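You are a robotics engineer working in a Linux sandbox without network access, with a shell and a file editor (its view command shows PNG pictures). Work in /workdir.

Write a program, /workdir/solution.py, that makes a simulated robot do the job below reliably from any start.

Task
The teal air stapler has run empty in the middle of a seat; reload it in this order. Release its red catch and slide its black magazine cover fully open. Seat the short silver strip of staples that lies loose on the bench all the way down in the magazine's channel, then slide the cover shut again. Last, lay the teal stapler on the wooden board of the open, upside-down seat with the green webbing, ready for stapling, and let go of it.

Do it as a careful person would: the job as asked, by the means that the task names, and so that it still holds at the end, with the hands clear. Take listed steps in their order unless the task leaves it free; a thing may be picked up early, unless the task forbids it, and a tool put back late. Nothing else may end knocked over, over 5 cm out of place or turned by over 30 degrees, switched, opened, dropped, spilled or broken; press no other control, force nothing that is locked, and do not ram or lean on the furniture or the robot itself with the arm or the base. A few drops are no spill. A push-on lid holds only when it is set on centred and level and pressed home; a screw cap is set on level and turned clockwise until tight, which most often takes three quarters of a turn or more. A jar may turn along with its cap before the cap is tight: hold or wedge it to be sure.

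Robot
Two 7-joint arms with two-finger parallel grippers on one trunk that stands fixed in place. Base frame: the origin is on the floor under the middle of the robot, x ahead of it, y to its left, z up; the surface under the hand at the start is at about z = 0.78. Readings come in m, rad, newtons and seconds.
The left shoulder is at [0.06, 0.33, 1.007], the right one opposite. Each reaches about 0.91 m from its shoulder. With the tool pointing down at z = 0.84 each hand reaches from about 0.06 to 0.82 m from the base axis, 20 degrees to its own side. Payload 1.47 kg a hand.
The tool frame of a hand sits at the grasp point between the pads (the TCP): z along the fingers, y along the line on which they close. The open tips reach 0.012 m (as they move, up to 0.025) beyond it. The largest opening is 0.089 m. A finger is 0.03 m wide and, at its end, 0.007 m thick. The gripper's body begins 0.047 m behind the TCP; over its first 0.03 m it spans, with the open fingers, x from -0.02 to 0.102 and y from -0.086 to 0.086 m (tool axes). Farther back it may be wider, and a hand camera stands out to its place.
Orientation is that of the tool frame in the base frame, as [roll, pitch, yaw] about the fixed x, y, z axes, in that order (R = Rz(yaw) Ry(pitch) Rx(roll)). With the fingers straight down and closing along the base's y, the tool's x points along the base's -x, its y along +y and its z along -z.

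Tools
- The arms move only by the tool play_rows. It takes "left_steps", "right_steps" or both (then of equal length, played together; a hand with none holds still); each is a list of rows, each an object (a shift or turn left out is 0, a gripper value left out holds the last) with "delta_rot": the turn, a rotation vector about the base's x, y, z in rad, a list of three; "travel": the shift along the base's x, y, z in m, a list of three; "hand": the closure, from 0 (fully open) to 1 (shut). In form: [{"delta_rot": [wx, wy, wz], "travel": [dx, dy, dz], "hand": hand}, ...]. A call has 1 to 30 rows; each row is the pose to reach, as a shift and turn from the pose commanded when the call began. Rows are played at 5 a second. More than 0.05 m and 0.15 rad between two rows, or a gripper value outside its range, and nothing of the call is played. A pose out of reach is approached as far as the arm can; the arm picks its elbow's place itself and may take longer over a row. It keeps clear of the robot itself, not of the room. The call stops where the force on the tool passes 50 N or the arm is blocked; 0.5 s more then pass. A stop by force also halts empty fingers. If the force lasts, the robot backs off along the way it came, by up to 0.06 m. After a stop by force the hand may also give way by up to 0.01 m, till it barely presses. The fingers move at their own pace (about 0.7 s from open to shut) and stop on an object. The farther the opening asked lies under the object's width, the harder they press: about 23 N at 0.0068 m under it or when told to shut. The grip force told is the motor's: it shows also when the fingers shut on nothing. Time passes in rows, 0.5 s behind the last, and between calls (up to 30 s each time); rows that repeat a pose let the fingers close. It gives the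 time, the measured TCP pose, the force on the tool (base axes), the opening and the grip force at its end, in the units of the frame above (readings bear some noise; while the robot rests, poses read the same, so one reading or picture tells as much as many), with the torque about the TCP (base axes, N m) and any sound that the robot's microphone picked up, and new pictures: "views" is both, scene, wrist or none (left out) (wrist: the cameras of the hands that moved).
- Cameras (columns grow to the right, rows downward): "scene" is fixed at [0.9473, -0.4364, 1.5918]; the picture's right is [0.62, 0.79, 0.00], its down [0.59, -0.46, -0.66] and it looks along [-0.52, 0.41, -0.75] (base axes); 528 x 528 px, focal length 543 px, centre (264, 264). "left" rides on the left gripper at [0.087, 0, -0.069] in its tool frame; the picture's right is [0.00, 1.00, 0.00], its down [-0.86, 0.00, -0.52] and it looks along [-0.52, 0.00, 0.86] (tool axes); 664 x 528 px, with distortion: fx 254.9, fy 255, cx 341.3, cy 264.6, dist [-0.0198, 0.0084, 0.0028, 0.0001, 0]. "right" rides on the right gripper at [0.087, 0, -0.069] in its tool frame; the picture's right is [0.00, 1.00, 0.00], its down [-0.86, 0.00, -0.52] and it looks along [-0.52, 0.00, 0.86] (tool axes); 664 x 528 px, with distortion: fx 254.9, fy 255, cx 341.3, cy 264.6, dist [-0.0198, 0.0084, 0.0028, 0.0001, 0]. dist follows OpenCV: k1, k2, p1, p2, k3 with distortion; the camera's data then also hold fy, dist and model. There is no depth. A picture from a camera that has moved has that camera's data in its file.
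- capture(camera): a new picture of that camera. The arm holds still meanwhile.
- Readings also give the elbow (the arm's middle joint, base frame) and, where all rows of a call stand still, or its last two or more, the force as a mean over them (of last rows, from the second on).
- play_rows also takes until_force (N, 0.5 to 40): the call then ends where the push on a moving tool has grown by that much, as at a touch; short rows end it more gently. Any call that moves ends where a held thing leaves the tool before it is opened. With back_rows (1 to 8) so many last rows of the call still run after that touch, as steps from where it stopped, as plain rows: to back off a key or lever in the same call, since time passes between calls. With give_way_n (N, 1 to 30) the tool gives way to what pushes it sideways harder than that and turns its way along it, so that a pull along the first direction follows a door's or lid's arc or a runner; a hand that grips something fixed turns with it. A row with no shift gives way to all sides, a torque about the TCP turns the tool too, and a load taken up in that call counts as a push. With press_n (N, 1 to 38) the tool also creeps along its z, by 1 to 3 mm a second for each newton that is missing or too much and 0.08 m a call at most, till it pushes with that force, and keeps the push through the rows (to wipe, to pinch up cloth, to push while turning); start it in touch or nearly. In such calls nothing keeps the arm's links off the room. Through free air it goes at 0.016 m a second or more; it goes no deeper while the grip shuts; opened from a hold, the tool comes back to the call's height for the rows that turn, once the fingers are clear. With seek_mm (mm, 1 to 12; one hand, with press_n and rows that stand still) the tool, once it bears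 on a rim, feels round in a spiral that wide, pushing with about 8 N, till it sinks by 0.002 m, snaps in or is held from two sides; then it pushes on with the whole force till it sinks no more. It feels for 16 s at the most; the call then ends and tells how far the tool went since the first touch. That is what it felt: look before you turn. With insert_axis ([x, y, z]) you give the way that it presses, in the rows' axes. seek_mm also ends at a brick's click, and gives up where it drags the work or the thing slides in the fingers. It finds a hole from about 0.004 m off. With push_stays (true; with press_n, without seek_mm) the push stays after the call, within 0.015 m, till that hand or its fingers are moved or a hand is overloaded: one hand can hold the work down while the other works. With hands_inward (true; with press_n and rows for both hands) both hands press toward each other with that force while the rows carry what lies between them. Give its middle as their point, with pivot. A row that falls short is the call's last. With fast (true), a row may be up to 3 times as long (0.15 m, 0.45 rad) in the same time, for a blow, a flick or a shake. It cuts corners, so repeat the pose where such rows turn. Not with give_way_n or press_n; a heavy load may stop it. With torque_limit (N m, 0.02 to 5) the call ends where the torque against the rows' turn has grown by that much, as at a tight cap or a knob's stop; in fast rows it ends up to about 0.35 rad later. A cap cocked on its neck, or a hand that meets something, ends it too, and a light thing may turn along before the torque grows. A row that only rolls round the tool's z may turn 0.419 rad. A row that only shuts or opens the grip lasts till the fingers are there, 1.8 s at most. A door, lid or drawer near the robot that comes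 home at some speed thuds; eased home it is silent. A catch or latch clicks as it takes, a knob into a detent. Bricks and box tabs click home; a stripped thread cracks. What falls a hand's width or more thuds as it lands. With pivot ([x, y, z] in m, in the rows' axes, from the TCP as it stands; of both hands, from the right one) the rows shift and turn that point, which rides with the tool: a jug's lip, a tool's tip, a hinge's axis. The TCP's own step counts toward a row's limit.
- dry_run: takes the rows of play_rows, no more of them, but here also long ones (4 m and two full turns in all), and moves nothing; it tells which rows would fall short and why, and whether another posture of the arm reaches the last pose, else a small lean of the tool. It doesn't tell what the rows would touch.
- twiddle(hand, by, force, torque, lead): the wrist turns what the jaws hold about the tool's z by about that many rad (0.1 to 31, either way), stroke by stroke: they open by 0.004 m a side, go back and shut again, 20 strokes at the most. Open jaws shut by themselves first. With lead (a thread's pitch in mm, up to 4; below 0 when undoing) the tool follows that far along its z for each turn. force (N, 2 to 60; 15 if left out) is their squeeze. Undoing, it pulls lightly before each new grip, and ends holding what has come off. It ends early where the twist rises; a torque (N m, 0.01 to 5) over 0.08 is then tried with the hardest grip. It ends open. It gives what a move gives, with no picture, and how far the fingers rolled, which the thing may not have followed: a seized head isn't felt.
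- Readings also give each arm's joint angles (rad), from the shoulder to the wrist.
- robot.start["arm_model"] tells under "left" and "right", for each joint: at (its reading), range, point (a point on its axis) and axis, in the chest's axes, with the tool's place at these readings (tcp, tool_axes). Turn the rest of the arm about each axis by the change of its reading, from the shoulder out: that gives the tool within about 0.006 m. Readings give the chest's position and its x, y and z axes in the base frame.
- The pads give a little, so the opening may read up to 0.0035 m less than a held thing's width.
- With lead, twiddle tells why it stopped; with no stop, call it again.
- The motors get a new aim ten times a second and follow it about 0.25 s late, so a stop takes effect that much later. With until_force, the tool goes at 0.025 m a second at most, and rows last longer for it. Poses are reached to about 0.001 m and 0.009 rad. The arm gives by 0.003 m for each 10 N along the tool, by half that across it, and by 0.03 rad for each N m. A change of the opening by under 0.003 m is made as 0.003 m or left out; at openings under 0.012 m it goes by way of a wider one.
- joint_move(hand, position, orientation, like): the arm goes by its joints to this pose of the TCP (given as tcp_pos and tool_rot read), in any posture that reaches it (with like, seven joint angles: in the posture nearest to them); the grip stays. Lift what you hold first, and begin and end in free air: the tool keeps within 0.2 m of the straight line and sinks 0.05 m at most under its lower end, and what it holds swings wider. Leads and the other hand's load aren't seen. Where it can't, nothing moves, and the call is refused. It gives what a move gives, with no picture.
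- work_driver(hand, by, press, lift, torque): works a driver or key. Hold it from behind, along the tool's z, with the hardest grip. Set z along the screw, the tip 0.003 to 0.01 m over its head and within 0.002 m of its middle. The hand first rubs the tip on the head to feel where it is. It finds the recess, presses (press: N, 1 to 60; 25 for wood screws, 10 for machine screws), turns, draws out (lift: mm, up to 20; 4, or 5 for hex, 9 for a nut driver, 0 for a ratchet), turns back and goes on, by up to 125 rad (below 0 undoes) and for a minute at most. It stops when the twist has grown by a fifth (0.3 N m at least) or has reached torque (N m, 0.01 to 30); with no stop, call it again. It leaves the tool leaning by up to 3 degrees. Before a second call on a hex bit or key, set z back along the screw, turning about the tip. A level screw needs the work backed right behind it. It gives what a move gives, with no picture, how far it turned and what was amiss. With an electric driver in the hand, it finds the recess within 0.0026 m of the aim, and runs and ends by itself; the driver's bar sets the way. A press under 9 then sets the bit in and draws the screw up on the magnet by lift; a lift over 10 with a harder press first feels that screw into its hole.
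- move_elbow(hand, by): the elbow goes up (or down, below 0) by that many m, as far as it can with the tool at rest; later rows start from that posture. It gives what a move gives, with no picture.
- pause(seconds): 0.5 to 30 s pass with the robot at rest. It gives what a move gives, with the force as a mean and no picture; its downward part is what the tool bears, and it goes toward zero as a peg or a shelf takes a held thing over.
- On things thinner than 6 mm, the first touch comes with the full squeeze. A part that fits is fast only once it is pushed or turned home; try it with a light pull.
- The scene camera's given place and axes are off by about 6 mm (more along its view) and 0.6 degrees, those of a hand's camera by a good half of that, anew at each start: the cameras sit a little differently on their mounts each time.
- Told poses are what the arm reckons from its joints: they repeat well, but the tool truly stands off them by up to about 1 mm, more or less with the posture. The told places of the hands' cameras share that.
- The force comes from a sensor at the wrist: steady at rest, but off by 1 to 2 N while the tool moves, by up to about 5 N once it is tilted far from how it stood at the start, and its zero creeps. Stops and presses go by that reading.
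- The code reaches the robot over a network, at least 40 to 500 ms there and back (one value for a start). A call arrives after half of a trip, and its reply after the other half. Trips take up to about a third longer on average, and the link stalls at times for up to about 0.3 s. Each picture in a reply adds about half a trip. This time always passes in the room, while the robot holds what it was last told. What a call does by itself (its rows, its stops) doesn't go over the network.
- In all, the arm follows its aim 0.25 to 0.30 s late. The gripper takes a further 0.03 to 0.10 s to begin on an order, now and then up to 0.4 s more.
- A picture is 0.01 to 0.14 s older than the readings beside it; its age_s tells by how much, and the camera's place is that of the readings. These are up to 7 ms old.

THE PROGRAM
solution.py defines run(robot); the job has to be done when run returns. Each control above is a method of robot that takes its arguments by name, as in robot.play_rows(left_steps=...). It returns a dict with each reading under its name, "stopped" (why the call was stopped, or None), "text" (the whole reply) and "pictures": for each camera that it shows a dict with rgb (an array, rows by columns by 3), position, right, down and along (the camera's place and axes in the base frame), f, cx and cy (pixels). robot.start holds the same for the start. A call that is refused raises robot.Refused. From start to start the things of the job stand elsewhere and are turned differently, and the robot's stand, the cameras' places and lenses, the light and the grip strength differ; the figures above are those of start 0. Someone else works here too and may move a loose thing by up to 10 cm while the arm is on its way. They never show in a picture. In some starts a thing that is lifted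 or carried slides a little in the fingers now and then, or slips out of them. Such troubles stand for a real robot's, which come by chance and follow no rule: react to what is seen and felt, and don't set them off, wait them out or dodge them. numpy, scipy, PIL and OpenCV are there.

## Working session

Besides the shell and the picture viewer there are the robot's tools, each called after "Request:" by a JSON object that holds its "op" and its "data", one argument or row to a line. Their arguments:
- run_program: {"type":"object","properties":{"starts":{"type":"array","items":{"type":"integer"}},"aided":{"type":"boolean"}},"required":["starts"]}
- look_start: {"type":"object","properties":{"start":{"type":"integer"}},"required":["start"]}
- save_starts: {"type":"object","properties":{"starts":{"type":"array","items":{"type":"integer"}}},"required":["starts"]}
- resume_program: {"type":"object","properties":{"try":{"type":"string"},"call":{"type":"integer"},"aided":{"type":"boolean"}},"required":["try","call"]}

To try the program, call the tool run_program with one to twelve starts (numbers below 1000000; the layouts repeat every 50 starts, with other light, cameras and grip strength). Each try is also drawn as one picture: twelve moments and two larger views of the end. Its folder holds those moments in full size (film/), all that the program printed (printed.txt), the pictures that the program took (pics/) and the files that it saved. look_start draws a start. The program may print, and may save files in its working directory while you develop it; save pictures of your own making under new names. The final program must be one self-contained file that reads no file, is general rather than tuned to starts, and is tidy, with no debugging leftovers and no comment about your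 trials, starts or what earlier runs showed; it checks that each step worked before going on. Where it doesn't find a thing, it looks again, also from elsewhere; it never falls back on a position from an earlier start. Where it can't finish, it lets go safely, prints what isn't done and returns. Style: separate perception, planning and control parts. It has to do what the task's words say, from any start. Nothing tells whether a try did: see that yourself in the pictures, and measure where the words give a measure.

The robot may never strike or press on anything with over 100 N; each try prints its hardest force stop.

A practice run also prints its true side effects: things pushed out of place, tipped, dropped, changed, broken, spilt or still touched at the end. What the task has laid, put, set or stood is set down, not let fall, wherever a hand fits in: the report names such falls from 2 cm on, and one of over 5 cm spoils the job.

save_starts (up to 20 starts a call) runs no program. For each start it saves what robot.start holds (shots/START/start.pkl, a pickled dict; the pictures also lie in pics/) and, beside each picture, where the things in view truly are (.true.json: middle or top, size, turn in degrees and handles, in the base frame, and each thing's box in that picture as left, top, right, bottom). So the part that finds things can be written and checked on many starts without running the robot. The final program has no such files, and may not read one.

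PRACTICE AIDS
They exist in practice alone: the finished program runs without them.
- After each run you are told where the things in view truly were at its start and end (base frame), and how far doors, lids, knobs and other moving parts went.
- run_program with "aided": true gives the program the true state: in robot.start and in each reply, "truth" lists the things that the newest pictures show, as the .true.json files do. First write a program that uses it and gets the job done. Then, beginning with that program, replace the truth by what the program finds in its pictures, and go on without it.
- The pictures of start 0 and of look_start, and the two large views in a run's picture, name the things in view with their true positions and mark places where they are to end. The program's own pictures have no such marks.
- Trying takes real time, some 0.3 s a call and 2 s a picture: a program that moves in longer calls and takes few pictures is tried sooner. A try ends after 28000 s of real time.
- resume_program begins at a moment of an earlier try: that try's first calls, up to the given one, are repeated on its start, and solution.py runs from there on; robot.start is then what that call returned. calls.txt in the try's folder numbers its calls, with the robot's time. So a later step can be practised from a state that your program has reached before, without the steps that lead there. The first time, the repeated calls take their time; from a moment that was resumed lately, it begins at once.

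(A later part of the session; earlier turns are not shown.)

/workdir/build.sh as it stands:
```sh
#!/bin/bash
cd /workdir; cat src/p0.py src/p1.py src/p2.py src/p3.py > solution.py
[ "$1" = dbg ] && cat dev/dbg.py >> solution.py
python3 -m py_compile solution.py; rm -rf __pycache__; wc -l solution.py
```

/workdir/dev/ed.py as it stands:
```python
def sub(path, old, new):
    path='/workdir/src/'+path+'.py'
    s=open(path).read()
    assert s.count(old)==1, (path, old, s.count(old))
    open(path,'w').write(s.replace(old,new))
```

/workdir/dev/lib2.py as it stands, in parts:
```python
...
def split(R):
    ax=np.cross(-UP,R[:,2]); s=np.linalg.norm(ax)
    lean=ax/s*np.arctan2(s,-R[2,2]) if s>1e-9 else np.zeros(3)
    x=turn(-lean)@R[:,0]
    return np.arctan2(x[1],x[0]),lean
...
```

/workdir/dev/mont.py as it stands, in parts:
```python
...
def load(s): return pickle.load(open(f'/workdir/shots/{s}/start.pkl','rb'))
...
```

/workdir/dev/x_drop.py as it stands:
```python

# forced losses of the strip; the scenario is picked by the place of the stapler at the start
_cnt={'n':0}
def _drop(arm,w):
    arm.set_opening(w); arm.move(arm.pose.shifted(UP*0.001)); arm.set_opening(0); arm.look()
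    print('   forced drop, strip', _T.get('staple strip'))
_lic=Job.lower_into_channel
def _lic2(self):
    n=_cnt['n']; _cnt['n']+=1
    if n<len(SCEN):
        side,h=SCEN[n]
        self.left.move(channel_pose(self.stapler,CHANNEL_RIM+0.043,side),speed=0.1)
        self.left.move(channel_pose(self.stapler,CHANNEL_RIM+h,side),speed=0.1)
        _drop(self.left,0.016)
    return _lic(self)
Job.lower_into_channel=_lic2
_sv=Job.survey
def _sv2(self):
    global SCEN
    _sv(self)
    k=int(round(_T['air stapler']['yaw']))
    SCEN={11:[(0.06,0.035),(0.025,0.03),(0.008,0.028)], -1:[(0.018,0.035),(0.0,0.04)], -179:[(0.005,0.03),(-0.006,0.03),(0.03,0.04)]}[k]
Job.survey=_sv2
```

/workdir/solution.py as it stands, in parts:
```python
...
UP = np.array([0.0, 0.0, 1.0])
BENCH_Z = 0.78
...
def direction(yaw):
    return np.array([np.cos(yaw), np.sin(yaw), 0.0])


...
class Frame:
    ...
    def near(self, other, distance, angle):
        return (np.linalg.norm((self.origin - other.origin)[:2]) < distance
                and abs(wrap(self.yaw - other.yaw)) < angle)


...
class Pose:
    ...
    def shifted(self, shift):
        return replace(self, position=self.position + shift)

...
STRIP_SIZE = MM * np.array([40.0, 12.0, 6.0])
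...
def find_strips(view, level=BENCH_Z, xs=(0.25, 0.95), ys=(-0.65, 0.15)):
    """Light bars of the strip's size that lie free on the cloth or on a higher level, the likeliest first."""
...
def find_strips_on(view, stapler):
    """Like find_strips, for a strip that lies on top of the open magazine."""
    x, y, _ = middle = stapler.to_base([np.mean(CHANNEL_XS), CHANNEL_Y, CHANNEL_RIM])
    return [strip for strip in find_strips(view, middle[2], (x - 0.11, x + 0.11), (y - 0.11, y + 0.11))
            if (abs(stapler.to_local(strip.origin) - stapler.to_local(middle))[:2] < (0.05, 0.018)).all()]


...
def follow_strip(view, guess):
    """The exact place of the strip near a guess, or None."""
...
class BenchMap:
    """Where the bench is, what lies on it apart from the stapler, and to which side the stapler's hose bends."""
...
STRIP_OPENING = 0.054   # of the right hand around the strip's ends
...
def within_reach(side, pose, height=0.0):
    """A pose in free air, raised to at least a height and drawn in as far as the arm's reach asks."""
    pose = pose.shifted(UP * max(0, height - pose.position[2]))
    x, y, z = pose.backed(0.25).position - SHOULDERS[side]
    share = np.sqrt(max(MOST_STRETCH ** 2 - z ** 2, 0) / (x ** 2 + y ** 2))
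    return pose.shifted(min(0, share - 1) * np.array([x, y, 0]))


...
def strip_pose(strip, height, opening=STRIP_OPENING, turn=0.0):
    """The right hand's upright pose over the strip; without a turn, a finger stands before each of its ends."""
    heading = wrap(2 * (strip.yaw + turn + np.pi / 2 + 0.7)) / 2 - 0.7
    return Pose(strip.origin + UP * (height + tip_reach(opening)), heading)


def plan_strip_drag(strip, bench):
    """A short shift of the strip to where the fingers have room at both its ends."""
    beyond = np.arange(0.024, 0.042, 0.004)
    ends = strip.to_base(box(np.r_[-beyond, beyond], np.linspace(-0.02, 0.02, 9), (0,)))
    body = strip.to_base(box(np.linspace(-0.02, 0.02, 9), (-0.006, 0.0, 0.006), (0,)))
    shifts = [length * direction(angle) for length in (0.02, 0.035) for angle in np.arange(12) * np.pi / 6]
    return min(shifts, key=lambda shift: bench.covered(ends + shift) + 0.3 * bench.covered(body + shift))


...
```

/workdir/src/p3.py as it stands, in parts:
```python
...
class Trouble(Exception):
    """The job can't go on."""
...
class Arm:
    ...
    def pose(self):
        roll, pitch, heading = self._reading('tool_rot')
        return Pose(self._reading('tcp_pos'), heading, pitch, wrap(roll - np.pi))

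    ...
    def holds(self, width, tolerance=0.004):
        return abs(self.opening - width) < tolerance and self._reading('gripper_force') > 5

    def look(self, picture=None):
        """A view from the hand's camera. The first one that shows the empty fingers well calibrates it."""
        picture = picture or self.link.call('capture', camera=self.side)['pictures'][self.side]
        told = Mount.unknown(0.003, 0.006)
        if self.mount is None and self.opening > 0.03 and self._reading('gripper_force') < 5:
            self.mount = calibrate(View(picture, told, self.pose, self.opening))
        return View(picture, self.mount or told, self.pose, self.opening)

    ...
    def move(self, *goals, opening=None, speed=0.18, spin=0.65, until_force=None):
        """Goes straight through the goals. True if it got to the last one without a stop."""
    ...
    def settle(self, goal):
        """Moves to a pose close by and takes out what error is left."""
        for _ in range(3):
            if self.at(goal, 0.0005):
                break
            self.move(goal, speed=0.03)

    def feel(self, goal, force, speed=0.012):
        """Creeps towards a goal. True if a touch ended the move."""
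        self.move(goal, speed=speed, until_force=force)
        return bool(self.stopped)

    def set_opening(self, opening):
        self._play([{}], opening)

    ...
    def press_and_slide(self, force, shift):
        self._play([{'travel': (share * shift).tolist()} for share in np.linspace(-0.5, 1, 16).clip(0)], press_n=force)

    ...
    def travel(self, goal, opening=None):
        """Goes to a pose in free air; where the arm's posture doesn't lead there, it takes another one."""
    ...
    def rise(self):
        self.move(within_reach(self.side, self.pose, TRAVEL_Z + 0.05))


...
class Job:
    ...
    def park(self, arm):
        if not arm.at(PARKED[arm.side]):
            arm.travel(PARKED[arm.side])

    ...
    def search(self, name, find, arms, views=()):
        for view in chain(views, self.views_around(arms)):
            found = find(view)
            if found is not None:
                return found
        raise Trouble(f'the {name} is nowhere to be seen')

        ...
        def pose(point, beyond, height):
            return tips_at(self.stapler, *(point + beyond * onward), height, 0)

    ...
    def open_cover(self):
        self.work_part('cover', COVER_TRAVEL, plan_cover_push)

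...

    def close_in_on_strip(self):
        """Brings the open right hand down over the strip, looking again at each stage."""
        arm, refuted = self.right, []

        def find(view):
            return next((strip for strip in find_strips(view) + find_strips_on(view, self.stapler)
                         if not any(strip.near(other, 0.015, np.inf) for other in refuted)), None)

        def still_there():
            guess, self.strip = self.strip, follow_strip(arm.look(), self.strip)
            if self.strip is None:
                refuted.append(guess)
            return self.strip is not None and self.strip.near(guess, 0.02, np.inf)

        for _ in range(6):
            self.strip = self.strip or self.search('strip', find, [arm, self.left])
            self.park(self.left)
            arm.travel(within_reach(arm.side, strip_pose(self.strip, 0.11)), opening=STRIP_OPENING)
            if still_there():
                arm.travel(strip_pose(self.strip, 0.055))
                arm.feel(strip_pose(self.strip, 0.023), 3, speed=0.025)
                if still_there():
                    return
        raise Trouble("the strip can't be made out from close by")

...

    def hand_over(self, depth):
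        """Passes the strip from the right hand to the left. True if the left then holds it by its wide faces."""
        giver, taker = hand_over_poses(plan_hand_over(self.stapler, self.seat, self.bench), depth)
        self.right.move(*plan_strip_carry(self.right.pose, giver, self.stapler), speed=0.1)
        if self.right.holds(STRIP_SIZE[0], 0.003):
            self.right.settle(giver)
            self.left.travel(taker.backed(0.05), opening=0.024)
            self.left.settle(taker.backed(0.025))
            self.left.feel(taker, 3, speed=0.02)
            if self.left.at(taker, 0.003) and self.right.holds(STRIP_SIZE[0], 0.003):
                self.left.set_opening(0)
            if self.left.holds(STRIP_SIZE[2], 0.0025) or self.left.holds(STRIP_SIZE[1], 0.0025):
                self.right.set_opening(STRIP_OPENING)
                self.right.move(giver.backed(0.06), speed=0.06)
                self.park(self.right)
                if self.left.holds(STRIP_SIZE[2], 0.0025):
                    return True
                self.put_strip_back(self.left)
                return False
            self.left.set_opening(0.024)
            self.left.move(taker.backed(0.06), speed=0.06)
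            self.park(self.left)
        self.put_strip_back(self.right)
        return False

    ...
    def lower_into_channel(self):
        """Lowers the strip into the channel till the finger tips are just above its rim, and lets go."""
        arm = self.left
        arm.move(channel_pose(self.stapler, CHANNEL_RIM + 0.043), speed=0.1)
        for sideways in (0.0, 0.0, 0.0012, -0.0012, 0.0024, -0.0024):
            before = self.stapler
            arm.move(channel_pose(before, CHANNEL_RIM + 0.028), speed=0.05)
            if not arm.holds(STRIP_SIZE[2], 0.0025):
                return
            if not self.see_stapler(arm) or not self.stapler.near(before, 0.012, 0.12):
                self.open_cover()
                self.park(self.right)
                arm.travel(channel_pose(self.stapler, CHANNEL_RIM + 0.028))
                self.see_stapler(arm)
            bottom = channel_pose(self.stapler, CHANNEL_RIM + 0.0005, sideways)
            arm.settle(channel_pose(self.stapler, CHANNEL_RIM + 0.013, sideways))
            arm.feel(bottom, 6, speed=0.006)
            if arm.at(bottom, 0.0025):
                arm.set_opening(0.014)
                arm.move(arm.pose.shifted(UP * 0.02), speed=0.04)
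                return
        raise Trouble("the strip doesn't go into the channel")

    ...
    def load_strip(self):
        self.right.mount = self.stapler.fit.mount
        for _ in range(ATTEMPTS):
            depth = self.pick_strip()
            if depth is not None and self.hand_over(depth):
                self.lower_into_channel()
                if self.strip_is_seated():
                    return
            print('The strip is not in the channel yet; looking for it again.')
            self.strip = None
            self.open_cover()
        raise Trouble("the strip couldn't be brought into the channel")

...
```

Request:
{"op": "run_program", "data": {
  "starts": [3,6,15],
  "aided": true
}}

```text
start 3: the program ran to its end; ended at 220 s after 125 calls; force stops 0; side effects: none; picture: runs/025_start3/film.png
truly, at the start (base frame, m): magazine cover middle [0.62, -0.077, 0.813], slid to 0.0 (shut 0.0, open 0.095); staple strip middle [0.71, -0.34, 0.783], turned -28.0 degrees; teal stapler magazine top [0.568, -0.087, 0.797], turned 11.0 degrees; air stapler middle [0.639, -0.125, 0.803], turned 11.0 degrees; board of the open seat top [0.624, 0.308, 0.85], turned -121.0 degrees; loose thread middle [0.519, 0.045, 0.781]; loose thread middle [0.628, 0.0, 0.781]; seat cover edge middle [0.619, 0.31, 0.841], its own corners [[0.555, 0.628, 0.882], [0.301, 0.213, 0.882], [0.69, 0.012, 0.885], [0.919, 0.388, 0.886]], 36% lying open; stapler trigger middle [0.587, -0.119, 0.803], turned to -0.0 degrees (shut 0.0, open 17.0); open seat middle [0.622, 0.305, 0.817], turned -121.0 degrees; seat wadding middle [0.429, 0.421, 0.841], its own corners [[0.505, 0.57, 0.852], [0.331, 0.3, 0.854], [0.331, 0.243, 0.829], [0.543, 0.589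, 0.829]], 86% lying open; teal stapler catch middle [0.7, -0.086, 0.816], slid to -0.0 (shut 0.0, open 0.01)
truly, at the end (base frame, m): magazine cover middle [0.525, -0.269, 0.813], slid to 0.095 (shut 0.0, open 0.095); staple strip middle [0.594, -0.141, 0.786], turned -40.0 degrees; teal stapler magazine top [0.53, -0.121, 0.797], turned -92.0 degrees; air stapler middle [0.477, -0.182, 0.803], turned -92.0 degrees; board of the open seat top [0.624, 0.308, 0.85], turned -121.0 degrees; seat wadding middle [0.429, 0.421, 0.841], its own corners [[0.505, 0.57, 0.852], [0.331, 0.3, 0.854], [0.331, 0.243, 0.829], [0.543, 0.589, 0.829]], 86% lying open; seat cover edge middle [0.619, 0.31, 0.841], its own corners [[0.555, 0.628, 0.882], [0.301, 0.213, 0.882], [0.69, 0.012, 0.885], [0.919, 0.388, 0.886]], 36% lying open; teal stapler catch middle [0.491, -0.249, 0.816], slid to 0.01 (shut 0.0, open 0.01); open seat middle [0.622, 0.305, 0.817], turned -121.0 degrees; stapler trigger middle [0.494, -0.133, 0.803], turned to -0.0 degrees (shut 0.0, open 17.0)
truly, parts that move: magazine cover slides from 0 (shut) to 95 (open) mm: 0 at the start, 0 to 95 on the way, 95 at the end; stapler trigger turns from 0 (shut) to 17 (open) degrees: -0 at the start, -0 to -0 on the way, -0 at the end; teal stapler catch slides from 0 (shut) to 10 (open) mm: -0 at the start, -0 to 10 on the way, 10 at the end
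Done: find the things.
Done: put the stapler where both hands reach it.
Done: release the catch.
Done: open the cover.
   forced drop, strip {'name': 'staple strip', 'centre': [0.594, -0.141, 0.786], 'size': [0.04, 0.012, 0.006], 'yaw': -40.0, 'tilt': 90, 'foot_top_z': [0.78, 0.792]}
The strip is not in the channel yet; looking for it again.
Stopped: the strip is nowhere to be seen. Not done: seat the strip; shut the cover; lay the stapler on the board.

start 6: the program ran to its end; ended at 246 s after 142 calls; force stops 0; side effects: none; picture: runs/025_start6/film.png
truly, at the start (base frame, m): magazine cover middle [0.599, -0.11, 0.813], slid to 0.0 (shut 0.0, open 0.095); staple strip middle [0.66, -0.34, 0.783], turned -28.0 degrees; teal stapler magazine top [0.546, -0.108, 0.797], turned -1.0 degrees; air stapler middle [0.607, -0.161, 0.803], turned -1.0 degrees; board of the open seat top [0.574, 0.308, 0.85], turned -121.0 degrees; loose thread middle [0.469, 0.045, 0.781]; stapler trigger middle [0.558, -0.144, 0.803], turned to -0.0 degrees (shut 0.0, open 17.0); seat cover edge middle [0.569, 0.31, 0.841], its own corners [[0.505, 0.628, 0.882], [0.251, 0.213, 0.882], [0.64, 0.012, 0.885], [0.869, 0.388, 0.886]], 36% lying open; loose thread middle [0.578, 0.0, 0.781]; open seat middle [0.572, 0.305, 0.817], turned -121.0 degrees; air hose middle [0.473, -0.27, 0.694]; teal stapler catch middle [0.674, -0.135, 0.816], slid to -0.0 (shut 0.0, open 0.01); seat wadding middle [0.379, 0.421, 0.841], its own corners [[0.455, 0.57, 0.852], [0.281, 0.3, 0.854], [0.281, 0.243, 0.829], [0.493, 0.589, 0.829]], 86% lying open; loose thread middle [0.789, -0.247, 0.781]
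truly, at the end (base frame, m): magazine cover middle [0.495, -0.266, 0.813], slid to 0.095 (shut 0.0, open 0.095); staple strip middle [0.519, -0.12, 0.786], turned -92.0 degrees; teal stapler magazine top [0.501, -0.119, 0.797], turned -92.0 degrees; air stapler middle [0.447, -0.179, 0.803], turned -92.0 degrees; board of the open seat top [0.574, 0.308, 0.85], turned -121.0 degrees; seat wadding middle [0.379, 0.421, 0.841], its own corners [[0.455, 0.57, 0.852], [0.281, 0.3, 0.854], [0.281, 0.243, 0.829], [0.493, 0.589, 0.829]], 86% lying open; seat cover edge middle [0.569, 0.31, 0.841], its own corners [[0.505, 0.628, 0.882], [0.251, 0.213, 0.882], [0.64, 0.012, 0.885], [0.869, 0.388, 0.886]], 36% lying open; teal stapler catch middle [0.461, -0.246, 0.816], slid to 0.01 (shut 0.0, open 0.01); open seat middle [0.572, 0.305, 0.817], turned -121.0 degrees; stapler trigger middle [0.465, -0.13, 0.803], turned to -0.0 degrees (shut 0.0, open 17.0)
truly, parts that move: magazine cover slides from 0 (shut) to 95 (open) mm: 0 at the start, 0 to 95 on the way, 95 at the end; stapler trigger turns from 0 (shut) to 17 (open) degrees: -0 at the start, -0 to -0 on the way, -0 at the end; teal stapler catch slides from 0 (shut) to 10 (open) mm: -0 at the start, -0 to 10 on the way, 10 at the end
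Done: find the things.
The stapler slipped out of the hand.
Done: put the stapler where both hands reach it.
Done: release the catch.
Done: open the cover.
   forced drop, strip {'name': 'staple strip', 'centre': [0.519, -0.12, 0.786], 'size': [0.04, 0.012, 0.006], 'yaw': -92.0, 'tilt': 90, 'foot_top_z': [0.78, 0.792]}
The strip is not in the channel yet; looking for it again.
Stopped: the strip is nowhere to be seen. Not done: seat the strip; shut the cover; lay the stapler on the board.

start 15: the program ran to its end; ended at 287 s after 157 calls; force stops 0; side effects: none; picture: runs/025_start15/film.png
truly, at the start (base frame, m): magazine cover middle [0.503, -0.3, 0.813], slid to 0.0 (shut 0.0, open 0.095); staple strip middle [0.66, -0.34, 0.783], turned -28.0 degrees; teal stapler magazine top [0.555, -0.3, 0.797], turned -179.0 degrees; air stapler middle [0.493, -0.249, 0.803], turned -179.0 degrees; board of the open seat top [0.574, 0.308, 0.85], turned -121.0 degrees; teal stapler catch middle [0.426, -0.277, 0.816], slid to -0.0 (shut 0.0, open 0.01); loose thread middle [0.469, 0.045, 0.781]; loose thread middle [0.578, 0.0, 0.781]; stapler trigger middle [0.542, -0.264, 0.803], turned to -0.0 degrees (shut 0.0, open 17.0); seat cover edge middle [0.569, 0.31, 0.841], its own corners [[0.505, 0.628, 0.882], [0.251, 0.213, 0.882], [0.64, 0.012, 0.885], [0.869, 0.388, 0.886]], 36% lying open; open seat middle [0.572, 0.305, 0.817], turned -121.0 degrees; loose thread middle [0.731, -0.463, 0.781]
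truly, at the end (base frame, m): magazine cover middle [0.497, -0.27, 0.813], slid to 0.095 (shut 0.0, open 0.095); staple strip middle [0.496, -0.126, 0.815], turned 86.0 degrees; teal stapler magazine top [0.502, -0.122, 0.797], turned -92.0 degrees; air stapler middle [0.449, -0.182, 0.803], turned -92.0 degrees; board of the open seat top [0.574, 0.308, 0.85], turned -121.0 degrees; seat wadding middle [0.379, 0.421, 0.841], its own corners [[0.455, 0.57, 0.852], [0.281, 0.3, 0.854], [0.281, 0.243, 0.829], [0.492, 0.589, 0.829]], 86% lying open; seat cover edge middle [0.569, 0.31, 0.841], its own corners [[0.505, 0.628, 0.882], [0.251, 0.213, 0.882], [0.64, 0.012, 0.885], [0.869, 0.388, 0.886]], 36% lying open; teal stapler catch middle [0.463, -0.25, 0.816], slid to 0.01 (shut 0.0, open 0.01); open seat middle [0.572, 0.305, 0.817], turned -121.0 degrees; stapler trigger middle [0.467, -0.133, 0.803], turned to -0.0 degrees (shut 0.0, open 17.0)
truly, parts that move: magazine cover slides from 0 (shut) to 95 (open) mm: 0 at the start, 0 to 95 on the way, 95 at the end; teal stapler catch slides from 0 (shut) to 10 (open) mm: -0 at the start, -0 to 10 on the way, 10 at the end; stapler trigger turns from 0 (shut) to 17 (open) degrees: -0 at the start, -0 to -0 on the way, -0 at the end
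Done: find the things.
Done: put the stapler where both hands reach it.
Done: release the catch.
Done: open the cover.
   forced drop, strip {'name': 'staple strip', 'centre': [0.501, -0.128, 0.811], 'size': [0.04, 0.012, 0.006], 'yaw': -92.0, 'tilt': 146, 'foot_top_z': [0.805, 0.817]}
The strip is not in the channel yet; looking for it again.
   forced drop, strip {'name': 'staple strip', 'centre': [0.497, -0.126, 0.815], 'size': [0.04, 0.012, 0.006], 'yaw': 86.0, 'tilt': 90, 'foot_top_z': [0.809, 0.821]}
The strip is not in the channel yet; looking for it again.
Stopped: the strip is nowhere to be seen. Not done: seat the strip; shut the cover; lay the stapler on the board.
```

```bash
cd /workdir && ls runs/025_start3/pics | tail -30 | tr '\n' ' '; cat dev/crop.py; python3 dev/tr.py 025_start3 160 220 | cut -c1-150 | head -50; cat runs/025_start3/pics/$(ls runs/025_start3/pics | grep right.json | tail -1) | head -c 900
```

```text
118_right.json 118_right.png 119_right.json 119_right.png 122_right.json 122_right.png 125_right.json 125_right.png 126_right.json 126_right.png 127_left.json 127_left.png 128_scene.json 128_scene.png 130_right.json 130_right.png 133_right.json 133_right.png 135_right.json 135_right.png 137_right.json 137_right.png 141_left.json 141_left.png 143_left.json 143_left.png 145_left.json 145_left.png 148_scene.json 148_scene.png import sys,cv2,numpy as np
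# usage: crop.py out scale ncols file:x0,y0,x1,y1 ...
out=sys.argv[1]; sc=float(sys.argv[2]); n=int(sys.argv[3]); ims=[]
for a in sys.argv[4:]:
    f,_,b=a.partition(':'); im=cv2.imread(f)
    if b: x0,y0,x1,y1=map(int,b.split(',')); im=im[y0:y1,x0:x1]
    ims.append(cv2.resize(im,None,fx=sc,fy=sc,interpolation=cv2.INTER_CUBIC if sc>=1 else cv2.INTER_AREA))
H=max(i.shape[0] for i in ims); W=max(i.shape[1] for i in ims)
ims=[cv2.copyMakeBorder(i,0,H-i.shape[0],0,W-i.shape[1],0) for i in ims]
while len(ims)%n: ims.append(ims[0]*0)
cv2.imwrite(out,np.vstack([np.hstack(ims[i:i+n]) for i in range(0,len(ims),n)]))
== 025_start3
 160.8 lower_into_channel play l [0.5295, -0.1243, 0.876] h-92 w0.0 g22 F [-0.2, 0.2, 0.0]
 161.9 lower_into_channel play l [0.5288, -0.126, 0.8631] h-92 w0.0 g23 F [0.3, 0.1, 0.2]
 163.2 strip_is_seated play l [0.5299, -0.1072, 0.8935] h-92 w30.0 g0 F [-0.1, 0.4, 0.1]
      strip_in_channel (None, {'name': 'staple strip', 'centre': [0.594, -0.141, 0.786], 'size': [0.04, 0.012, 0.006], 'yaw': -40.0, 'tilt': 90, 'foot
 167.8 park play l [0.4198, 0.3999, 1.0599] h-0 w30.0 g0 F [0.1, 0.1, 0.0]
 171.6 inspect play r [0.4867, -0.1671, 0.9599] h-92 w54.0 g0 F [0.0, -0.2, 0.2]
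      stapler True [ 0.4762 -0.1809  0.78  ] -91.9 cover 95.2 catch 10.1 ([31, 52, 32, 50], [31, 52, 32, 53]) ('TRUE', [0.477, -0.182, 0.803], -92.0, 
 177.2 close_in_on_strip play r [0.5963, -0.1374, 0.9126] h50 w54.0 g0 F [0.3, -0.1, 0.0]
      fit_strip (([0.5881, -0.1466, 0.78], 139.9), ([0.594, -0.141, 0.786], -40.0))
 178.3 close_in_on_strip play r [0.5881, -0.147, 0.858] h50 w54.0 g0 F [0.5, 0.0, 0.3]
 180.3 close_in_on_strip play r [0.5882, -0.1465, 0.8247] h50 w54.0 g0 F [0.1, 0.0, 0.2]
 186.7 views_around play r [0.5502, -0.3005, 1.0607] h-90 w54.0 g0 F [0.1, -0.2, 0.1]
 190.7 views_around play r [0.5999, -0.199, 1.0595] h-0 w54.0 g0 F [0.4, -0.2, -0.1]
 194.7 views_around play r [0.5195, -0.1503, 1.0601] h90 w54.0 g0 F [0.3, -0.1, 0.1]
 198.7 views_around play r [0.6204, -0.3999, 1.06] h-0 w54.0 g0 F [0.2, -0.1, 0.0]
 201.6 park play r [0.4, -0.4401, 1.0303] h0 w54.0 g0 F [0.3, 0.1, 0.1]
 205.4 views_around play l [0.5005, 0.2195, 1.1003] h-89 w30.0 g0 F [0.0, -0.1, -0.2]
 207.8 views_around play l [0.5494, 0.0503, 1.1002] h-90 w30.0 g0 F [-0.3, 0.0, 0.1]
 211.0 views_around play l [0.5003, 0.4004, 1.1003] h-90 w30.0 g0 F [-0.3, 0.1, -0.1]
 215.0 park play l [0.42, 0.3992, 1.0597] h-0 w30.0 g0 F [0.3, -0.1, 0.3]
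 216.8 give_up play l [0.4198, 0.3995, 1.1092] h-0 w30.0 g0 F [-0.2, 0.4, -0.4]
 217.6 give_up play l [0.42, 0.3993, 1.1101] h-0 w30.0 g0 F [0.0, 0.3, 0.0]
 219.2 give_up play r [0.3993, -0.4394, 1.0799] h0 w54.0 g0 F [0.3, -0.3, -0.3]
 220.0 give_up play r [0.3992, -0.4397, 1.0804] h0 w54.0 g0 F [0.5, -0.1, 0.2]

{"position": [0.7068, -0.4001, 1.1285], "right": [-0.004, -1.0, -0.001], "down": [-0.8559, 0.0029, 0.5171], "along": [-0.5171, 0.003, -0.856], "f": 254.9, "cx": 341.3, "cy": 264.6, "fy": 255.0, "dist": [-0.0198, 0.0084, 0.0028, 0.0001, 0], "model": "radial", "age_s": 0.024}
```

```bash
cd /workdir && cat > dev/at.py <<'EOF'
"""at.py out ncols half scale  run:x,y,z:first-last ... crops of the run's pictures around a base point"""
import sys,glob,json,numpy as np,cv2
out,n,half,sc=sys.argv[1],int(sys.argv[2]),int(sys.argv[3]),float(sys.argv[4]); ims=[]
for a in sys.argv[5:]:
    run,p,r=a.split(':'); p=np.array(eval(p)); lo,hi=map(int,r.split('-'))
    for f in sorted(glob.glob('/workdir/runs/%s/pics/*.png'%run)):
        k=int(f.split('/')[-1][:3])
        if not lo<=k<=hi: continue
        c=json.load(open(f[:-3]+'json')); l=np.array([c['right'],c['down'],c['along']])@(p-c['position'])
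        if l[2]<0.02: continue
        u,v=l[:2]/l[2]*c['f']+[c['cx'],c['cy']]; im=cv2.imread(f)
        if not(0<u<im.shape[1] and 0<v<im.shape[0]): continue
        im=cv2.copyMakeBorder(im,half,half,half,half,0)[int(v):int(v)+2*half,int(u):int(u)+2*half]
        im=cv2.resize(im,None,fx=sc,fy=sc,interpolation=cv2.INTER_CUBIC); cv2.putText(im,run[-3:]+' '+f.split('/')[-1][:5],(3,14),0,0.45,(0,255,255),1); ims.append(im)
while len(ims)%n: ims.append(ims[0]*0)
cv2.imwrite(out,np.vstack([np.hstack(ims[i:i+n]) for i in range(0,len(ims),n)]))
EOF
ls runs/025_start6/pics runs/025_start15/pics | grep png | tr '\n' ' '; python3 dev/at.py dev/m.png 7 45 2.2 025_start3:0.594,-0.141,0.786:119-141 025_start6:0.519,-0.12,0.786:140-170 025_start15:0.496,-0.126,0.815:158-190
```

```text
000_left.png 000_right.png 000_scene.png 002_left.png 009_right.png 011_right.png 028_right.png 030_right.png 049_right.png 051_right.png 053_right.png 074_right.png 076_right.png 080_right.png 103_left.png 107_left.png 115_right.png 116_right.png 118_right.png 122_right.png 147_left.png 152_left.png 159_right.png 160_right.png 162_right.png 163_right.png 164_left.png 165_scene.png 167_right.png 169_right.png 171_right.png 174_right.png 177_left.png 179_left.png 181_left.png 184_scene.png 000_left.png 000_right.png 000_scene.png 002_left.png 009_right.png 011_right.png 022_right.png 027_right.png 029_right.png 047_right.png 049_right.png 068_right.png 070_right.png 072_right.png 075_right.png 094_right.png 096_right.png 100_right.png 127_left.png 131_left.png 135_right.png 136_right.png 137_left.png 138_scene.png 140_right.png 142_right.png 143_right.png 144_left.png 145_scene.png 147_right.png 149_right.png 152_right.png 154_right.png 157_left.png 160_left.png 162_left.png 164_scene.png 
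```

View /workdir/dev/m.png

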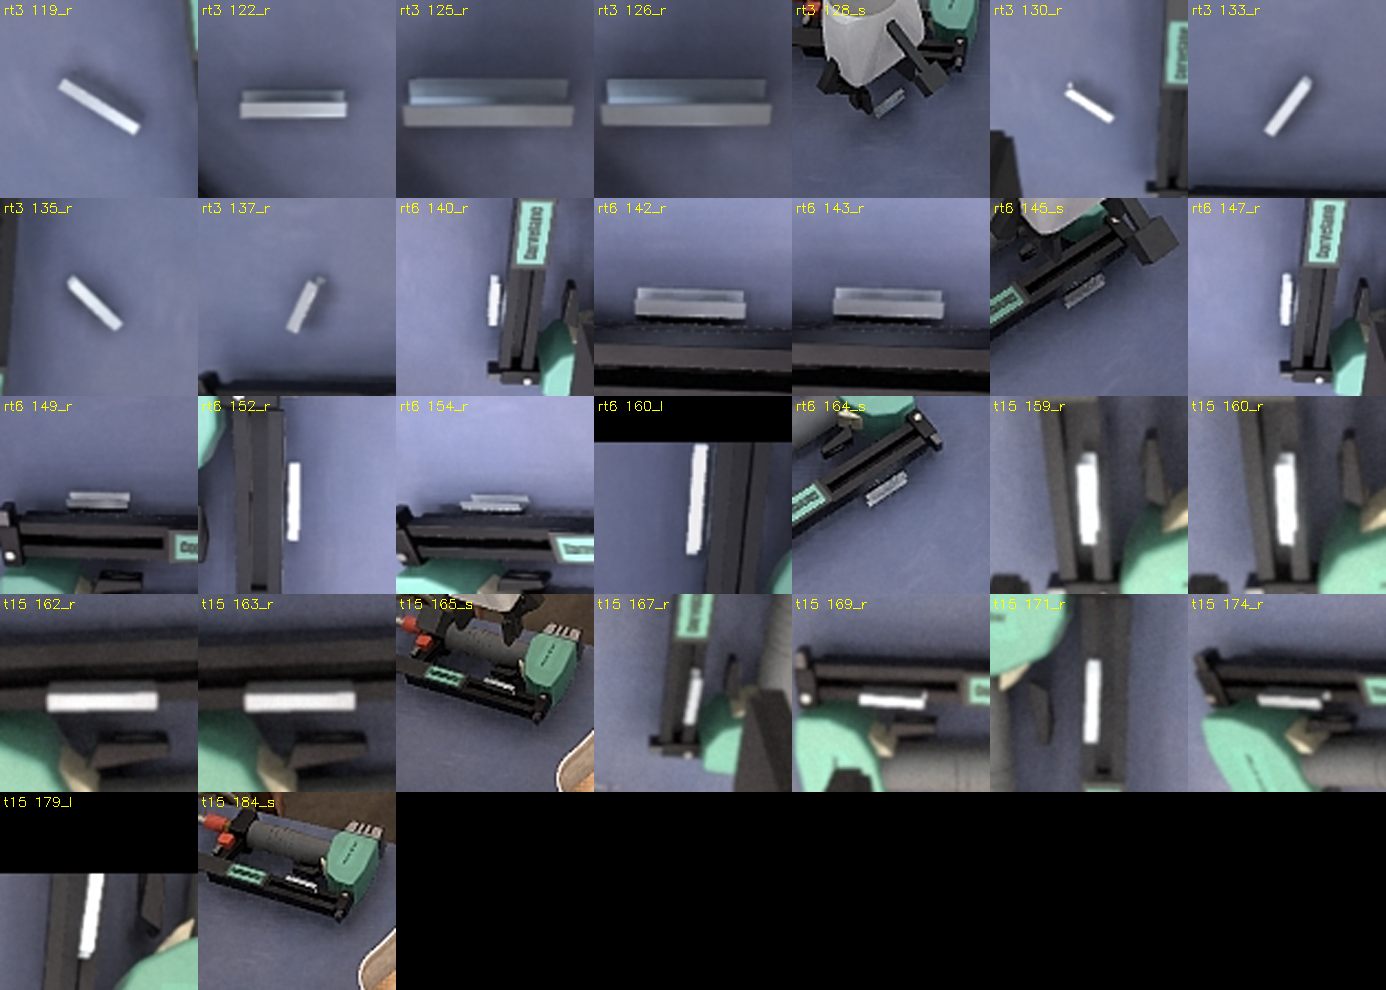

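```bash
cd /workdir/dev && python3 - <<'EOF'
from ed import sub
s=open('/workdir/src/p3.py').read()
a=s.index('    def close_in_on_strip(self):'); b=s.index('    def hand_over(self, depth):')
s=s[:a]+'''    def hover_over_strip(self, turn=0.0):
        """Finds the strip, brings the open right hand over it, and gives the view that confirms it from there."""
        arm, refuted = self.right, []

        def find(view):
            return next((strip for strip in find_strips(view) + find_strips_on(view, self.stapler)
                         if not any(strip.near(other, 0.015, np.inf) for other in refuted)), None)

        for _ in range(6):
            guess = self.strip or self.search('strip', find, [arm, self.left])
            self.park(self.left)
            arm.travel(within_reach(arm.side, strip_pose(guess, 0.11, turn=turn)), opening=STRIP_OPENING)
            view = arm.look()
            self.strip = follow_strip(view, guess)
            if self.strip is None:
                refuted.append(guess)
            elif self.strip.near(guess, 0.02, np.inf):
                return view
        raise Trouble("the strip can't be made out from close by")

    def pick_strip(self):
        """Takes the strip by its ends. Gives how far its middle lies beyond the TCP, or None after a miss."""
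        arm = self.right
        self.hover_over_strip()
        arm.travel(strip_pose(self.strip, 0.055))
        arm.feel(strip_pose(self.strip, 0.023), 3, speed=0.025)
        strip = follow_strip(arm.look(), self.strip)
        if strip is not None and strip.near(self.strip, 0.012, 0.4):
            arm.settle(strip_pose(strip, arm.tip_z - strip.origin[2] + 0.002))
            arm.feel(strip_pose(strip, -0.006), 3, speed=0.008)
        floor = arm.tip_z
        if floor < self.strip.origin[2] + 0.003:
            arm.move(arm.pose.shifted(UP * 0.0025))
            arm.set_opening(0)
            depth = arm.pose.position[2] - floor - STRIP_SIZE[2] / 2
            if arm.holds(STRIP_SIZE[0], 0.003):
                arm.move(arm.pose.shifted(UP * 0.04), speed=0.05)
            if arm.holds(STRIP_SIZE[0], 0.003):
                return depth
            arm.set_opening(STRIP_OPENING)
        arm.rise()
        return None

    def free_strip(self):
        """Draws a lost strip sideways under the shut finger tips: it then lies flat, with room to take it."""
        arm, self.strip = self.right, None
        view = self.hover_over_strip(turn=np.pi / 2)
        if self.strip.origin[2] == BENCH_Z:
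            shift = plan_strip_drag(self.strip, BenchMap([view], self.stapler))
            arm.move(strip_pose(self.strip, 0.055, 0, np.pi / 2), opening=0)
            if arm.feel(strip_pose(self.strip, 0.002, 0, np.pi / 2), 3) and arm.tip_z < BENCH_Z + 0.015:
                arm.press_and_slide(3, shift)
            arm.rise()

'''+s[b:]
open('/workdir/src/p3.py','w').write(s)
sub('p3','''            self.strip = None
            self.open_cover()
''','''            self.open_cover()
            self.free_strip()
''')
sub('p2','''    """A short shift of the strip to where the fingers have room at both its ends."""''','''    """A short sideways shift of the strip to where the fingers have room at both its ends."""''')
sub('p2','''    shifts = [length * direction(angle) for length in (0.02, 0.035) for angle in np.arange(12) * np.pi / 6]
''','''    shifts = [length * direction(strip.yaw + angle)
              for length in (0.03, 0.045) for angle in np.radians([90, -90, 60, -60, 120, -120])]
''')
EOF
cd ..; sed -i 's/-179:\[(0.005,0.03),(-0.006,0.03),(0.03,0.04)\]/-179:[(0.005,0.03),(0.013,0.03),(0.03,0.04)]/' dev/x_drop.py; ./build.sh dbg; cat dev/x_drop.py >> solution.py
```

```text
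1481 solution.py
```

Request:
{"op": "run_program", "data": {
  "starts": [3,6,15],
  "aided": true
}}

```text
start 3: the program ran to its end; ended at 448 s after 247 calls; force stops 0; side effects: none; picture: runs/026_start3/film.png
truly, at the start (base frame, m): magazine cover middle [0.62, -0.077, 0.813], slid to 0.0 (shut 0.0, open 0.095); staple strip middle [0.71, -0.34, 0.783], turned -28.0 degrees; teal stapler magazine top [0.568, -0.087, 0.797], turned 11.0 degrees; air stapler middle [0.639, -0.125, 0.803], turned 11.0 degrees; board of the open seat top [0.624, 0.308, 0.85], turned -121.0 degrees; loose thread middle [0.519, 0.045, 0.781]; loose thread middle [0.628, 0.0, 0.781]; seat cover edge middle [0.619, 0.31, 0.841], its own corners [[0.555, 0.628, 0.882], [0.301, 0.213, 0.882], [0.69, 0.012, 0.885], [0.919, 0.388, 0.886]], 36% lying open; stapler trigger middle [0.587, -0.119, 0.803], turned to -0.0 degrees (shut 0.0, open 17.0); open seat middle [0.622, 0.305, 0.817], turned -121.0 degrees; seat wadding middle [0.429, 0.421, 0.841], its own corners [[0.505, 0.57, 0.852], [0.331, 0.3, 0.854], [0.331, 0.243, 0.829], [0.543, 0.589, 0.829]], 86% lying open; teal stapler catch middle [0.7, -0.086, 0.816], slid to -0.0 (shut 0.0, open 0.01)
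truly, at the end (base frame, m): magazine cover middle [0.525, -0.269, 0.813], slid to 0.095 (shut 0.0, open 0.095); staple strip middle [0.554, -0.127, 0.786], turned -91.0 degrees; teal stapler magazine top [0.53, -0.122, 0.797], turned -92.0 degrees; air stapler middle [0.477, -0.182, 0.803], turned -92.0 degrees; board of the open seat top [0.624, 0.308, 0.85], turned -121.0 degrees; seat wadding middle [0.429, 0.421, 0.841], its own corners [[0.505, 0.57, 0.852], [0.331, 0.3, 0.854], [0.331, 0.243, 0.829], [0.543, 0.589, 0.829]], 86% lying open; teal stapler catch middle [0.492, -0.25, 0.816], slid to 0.01 (shut 0.0, open 0.01); seat cover edge middle [0.619, 0.31, 0.841], its own corners [[0.555, 0.628, 0.882], [0.301, 0.213, 0.882], [0.69, 0.012, 0.885], [0.919, 0.388, 0.886]], 36% lying open; open seat middle [0.622, 0.305, 0.817], turned -121.0 degrees; stapler trigger middle [0.494, -0.133, 0.803], turned to -0.0 degrees (shut 0.0, open 17.0)
truly, parts that move: magazine cover slides from 0 (shut) to 95 (open) mm: 0 at the start, 0 to 95 on the way, 95 at the end; stapler trigger turns from 0 (shut) to 17 (open) degrees: -0 at the start, -0 to -0 on the way, -0 at the end; teal stapler catch slides from 0 (shut) to 10 (open) mm: -0 at the start, -0 to 10 on the way, 10 at the end
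Done: find the things.
Done: put the stapler where both hands reach it.
Done: release the catch.
Done: open the cover.
   forced drop, strip {'name': 'staple strip', 'centre': [0.587, -0.153, 0.783], 'size': [0.04, 0.012, 0.006], 'yaw': -40.0, 'tilt': 180, 'foot_top_z': [0.78, 0.786]}
The strip is not in the channel yet; looking for it again.
The strip is not in the channel yet; looking for it again.
The strip is not in the channel yet; looking for it again.
The strip is not in the channel yet; looking for it again.
The strip is not in the channel yet; looking for it again.
The strip is not in the channel yet; looking for it again.
   forced drop, strip {'name': 'staple strip', 'centre': [0.554, -0.127, 0.786], 'size': [0.04, 0.012, 0.006], 'yaw': -91.0, 'tilt': 90, 'foot_top_z': [0.78, 0.792]}
The strip is not in the channel yet; looking for it again.
Stopped: the strip is nowhere to be seen. Not done: seat the strip; shut the cover; lay the stapler on the board.

start 6: the program ran to its end; ended at 206 s after 118 calls; force stops 0; side effects: none; picture: runs/026_start6/film.png
truly, at the start (base frame, m): magazine cover middle [0.599, -0.11, 0.813], slid to 0.0 (shut 0.0, open 0.095); staple strip middle [0.66, -0.34, 0.783], turned -28.0 degrees; teal stapler magazine top [0.546, -0.108, 0.797], turned -1.0 degrees; air stapler middle [0.607, -0.161, 0.803], turned -1.0 degrees; board of the open seat top [0.574, 0.308, 0.85], turned -121.0 degrees; loose thread middle [0.469, 0.045, 0.781]; stapler trigger middle [0.558, -0.144, 0.803], turned to -0.0 degrees (shut 0.0, open 17.0); seat cover edge middle [0.569, 0.31, 0.841], its own corners [[0.505, 0.628, 0.882], [0.251, 0.213, 0.882], [0.64, 0.012, 0.885], [0.869, 0.388, 0.886]], 36%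 lying open; loose thread middle [0.578, 0.0, 0.781]; open seat middle [0.572, 0.305, 0.817], turned -121.0 degrees; air hose middle [0.473, -0.27, 0.694]; teal stapler catch middle [0.674, -0.135, 0.816], slid to -0.0 (shut 0.0, open 0.01); seat wadding middle [0.379, 0.421, 0.841], its own corners [[0.455, 0.57, 0.852], [0.281, 0.3, 0.854], [0.281, 0.243, 0.829], [0.493, 0.589, 0.829]], 86% lying open; loose thread middle [0.789, -0.247, 0.781]
truly, at the end (base frame, m): magazine cover middle [0.495, -0.269, 0.813], slid to 0.095 (shut 0.0, open 0.095); staple strip middle [0.52, -0.123, 0.786], turned -93.0 degrees; teal stapler magazine top [0.501, -0.122, 0.797], turned -92.0 degrees; air stapler middle [0.447, -0.182, 0.803], turned -92.0 degrees; board of the open seat top [0.574, 0.308, 0.85], turned -121.0 degrees; seat wadding middle [0.379, 0.421, 0.841], its own corners [[0.455, 0.57, 0.852], [0.281, 0.3, 0.854], [0.281, 0.243, 0.829], [0.493, 0.589, 0.829]], 86% lying open; seat cover edge middle [0.569, 0.31, 0.841], its own corners [[0.505, 0.628, 0.882], [0.251, 0.213, 0.882], [0.64, 0.012, 0.885], [0.869, 0.388, 0.886]], 36% lying open; teal stapler catch middle [0.462, -0.249, 0.816], slid to 0.01 (shut 0.0, open 0.01); open seat middle [0.572, 0.305, 0.817], turned -121.0 degrees; stapler trigger middle [0.465, -0.133, 0.803], turned to -0.0 degrees (shut 0.0, open 17.0)
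truly, parts that move: magazine cover slides from 0 (shut) to 95 (open) mm: 0 at the start, 0 to 95 on the way, 95 at the end; stapler trigger turns from 0 (shut) to 17 (open) degrees: -0 at the start, -0 to -0 on the way, -0 at the end; teal stapler catch slides from 0 (shut) to 10 (open) mm: -0 at the start, -0 to 10 on the way, 10 at the end
Done: find the things.
Done: put the stapler where both hands reach it.
Done: release the catch.
Done: open the cover.
   forced drop, strip {'name': 'staple strip', 'centre': [0.52, -0.123, 0.786], 'size': [0.04, 0.012, 0.006], 'yaw': -93.0, 'tilt': 90, 'foot_top_z': [0.78, 0.792]}
The strip is not in the channel yet; looking for it again.
Stopped: the strip is nowhere to be seen. Not done: seat the strip; shut the cover; lay the stapler on the board.

start 15: the program ran to its end; ended at 359 s after 212 calls; force stops 0; side effects: none; picture: runs/026_start15/film.png
truly, at the start (base frame, m): magazine cover middle [0.503, -0.3, 0.813], slid to 0.0 (shut 0.0, open 0.095); staple strip middle [0.66, -0.34, 0.783], turned -28.0 degrees; teal stapler magazine top [0.555, -0.3, 0.797], turned -179.0 degrees; air stapler middle [0.493, -0.249, 0.803], turned -179.0 degrees; board of the open seat top [0.574, 0.308, 0.85], turned -121.0 degrees; teal stapler catch middle [0.426, -0.277, 0.816], slid to -0.0 (shut 0.0, open 0.01); loose thread middle [0.469, 0.045, 0.781]; loose thread middle [0.578, 0.0, 0.781]; stapler trigger middle [0.542, -0.264, 0.803], turned to -0.0 degrees (shut 0.0, open 17.0); seat cover edge middle [0.569, 0.31, 0.841], its own corners [[0.505, 0.628, 0.882], [0.251, 0.213, 0.882], [0.64, 0.012, 0.885], [0.869, 0.388, 0.886]], 36% lying open; open seat middle [0.572, 0.305,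 0.817], turned -121.0 degrees; loose thread middle [0.731, -0.463, 0.781]
truly, at the end (base frame, m): magazine cover middle [0.496, -0.27, 0.813], slid to 0.095 (shut 0.0, open 0.095); staple strip middle [0.53, -0.129, 0.786], turned 88.0 degrees; teal stapler magazine top [0.501, -0.123, 0.797], turned -92.0 degrees; air stapler middle [0.448, -0.183, 0.803], turned -92.0 degrees; board of the open seat top [0.574, 0.308, 0.85], turned -121.0 degrees; seat wadding middle [0.379, 0.421, 0.841], its own corners [[0.455, 0.57, 0.852], [0.281, 0.3, 0.854], [0.281, 0.243, 0.829], [0.492, 0.589, 0.829]], 86% lying open; seat cover edge middle [0.569, 0.31, 0.841], its own corners [[0.505, 0.628, 0.882], [0.251, 0.213, 0.882], [0.64, 0.012, 0.885], [0.869, 0.388, 0.886]], 36% lying open; teal stapler catch middle [0.463, -0.251, 0.816], slid to 0.01 (shut 0.0, open 0.01); open seat middle [0.572, 0.305, 0.817], turned -121.0 degrees; stapler trigger middle [0.465, -0.134, 0.803], turned to -0.0 degrees (shut 0.0, open 17.0)
truly, parts that move: magazine cover slides from 0 (shut) to 95 (open) mm: 0 at the start, 0 to 95 on the way, 95 at the end; teal stapler catch slides from 0 (shut) to 10 (open) mm: -0 at the start, -0 to 10 on the way, 10 at the end; stapler trigger turns from 0 (shut) to 17 (open) degrees: -0 at the start, -0 to -0 on the way, -0 at the end
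Done: find the things.
Done: put the stapler where both hands reach it.
Done: release the catch.
Done: open the cover.
   forced drop, strip {'name': 'staple strip', 'centre': [0.493, -0.128, 0.812], 'size': [0.04, 0.012, 0.006], 'yaw': -95.0, 'tilt': 180, 'foot_top_z': [0.809, 0.815]}
The strip is not in the channel yet; looking for it again.
The strip is not in the channel yet; looking for it again.
The strip is not in the channel yet; looking for it again.
   forced drop, strip {'name': 'staple strip', 'centre': [0.53, -0.129, 0.786], 'size': [0.04, 0.012, 0.006], 'yaw': 88.0, 'tilt': 90, 'foot_top_z': [0.78, 0.792]}
The strip is not in the channel yet; looking for it again.
Stopped: the strip is nowhere to be seen. Not done: seat the strip; shut the cover; lay the stapler on the board.
```

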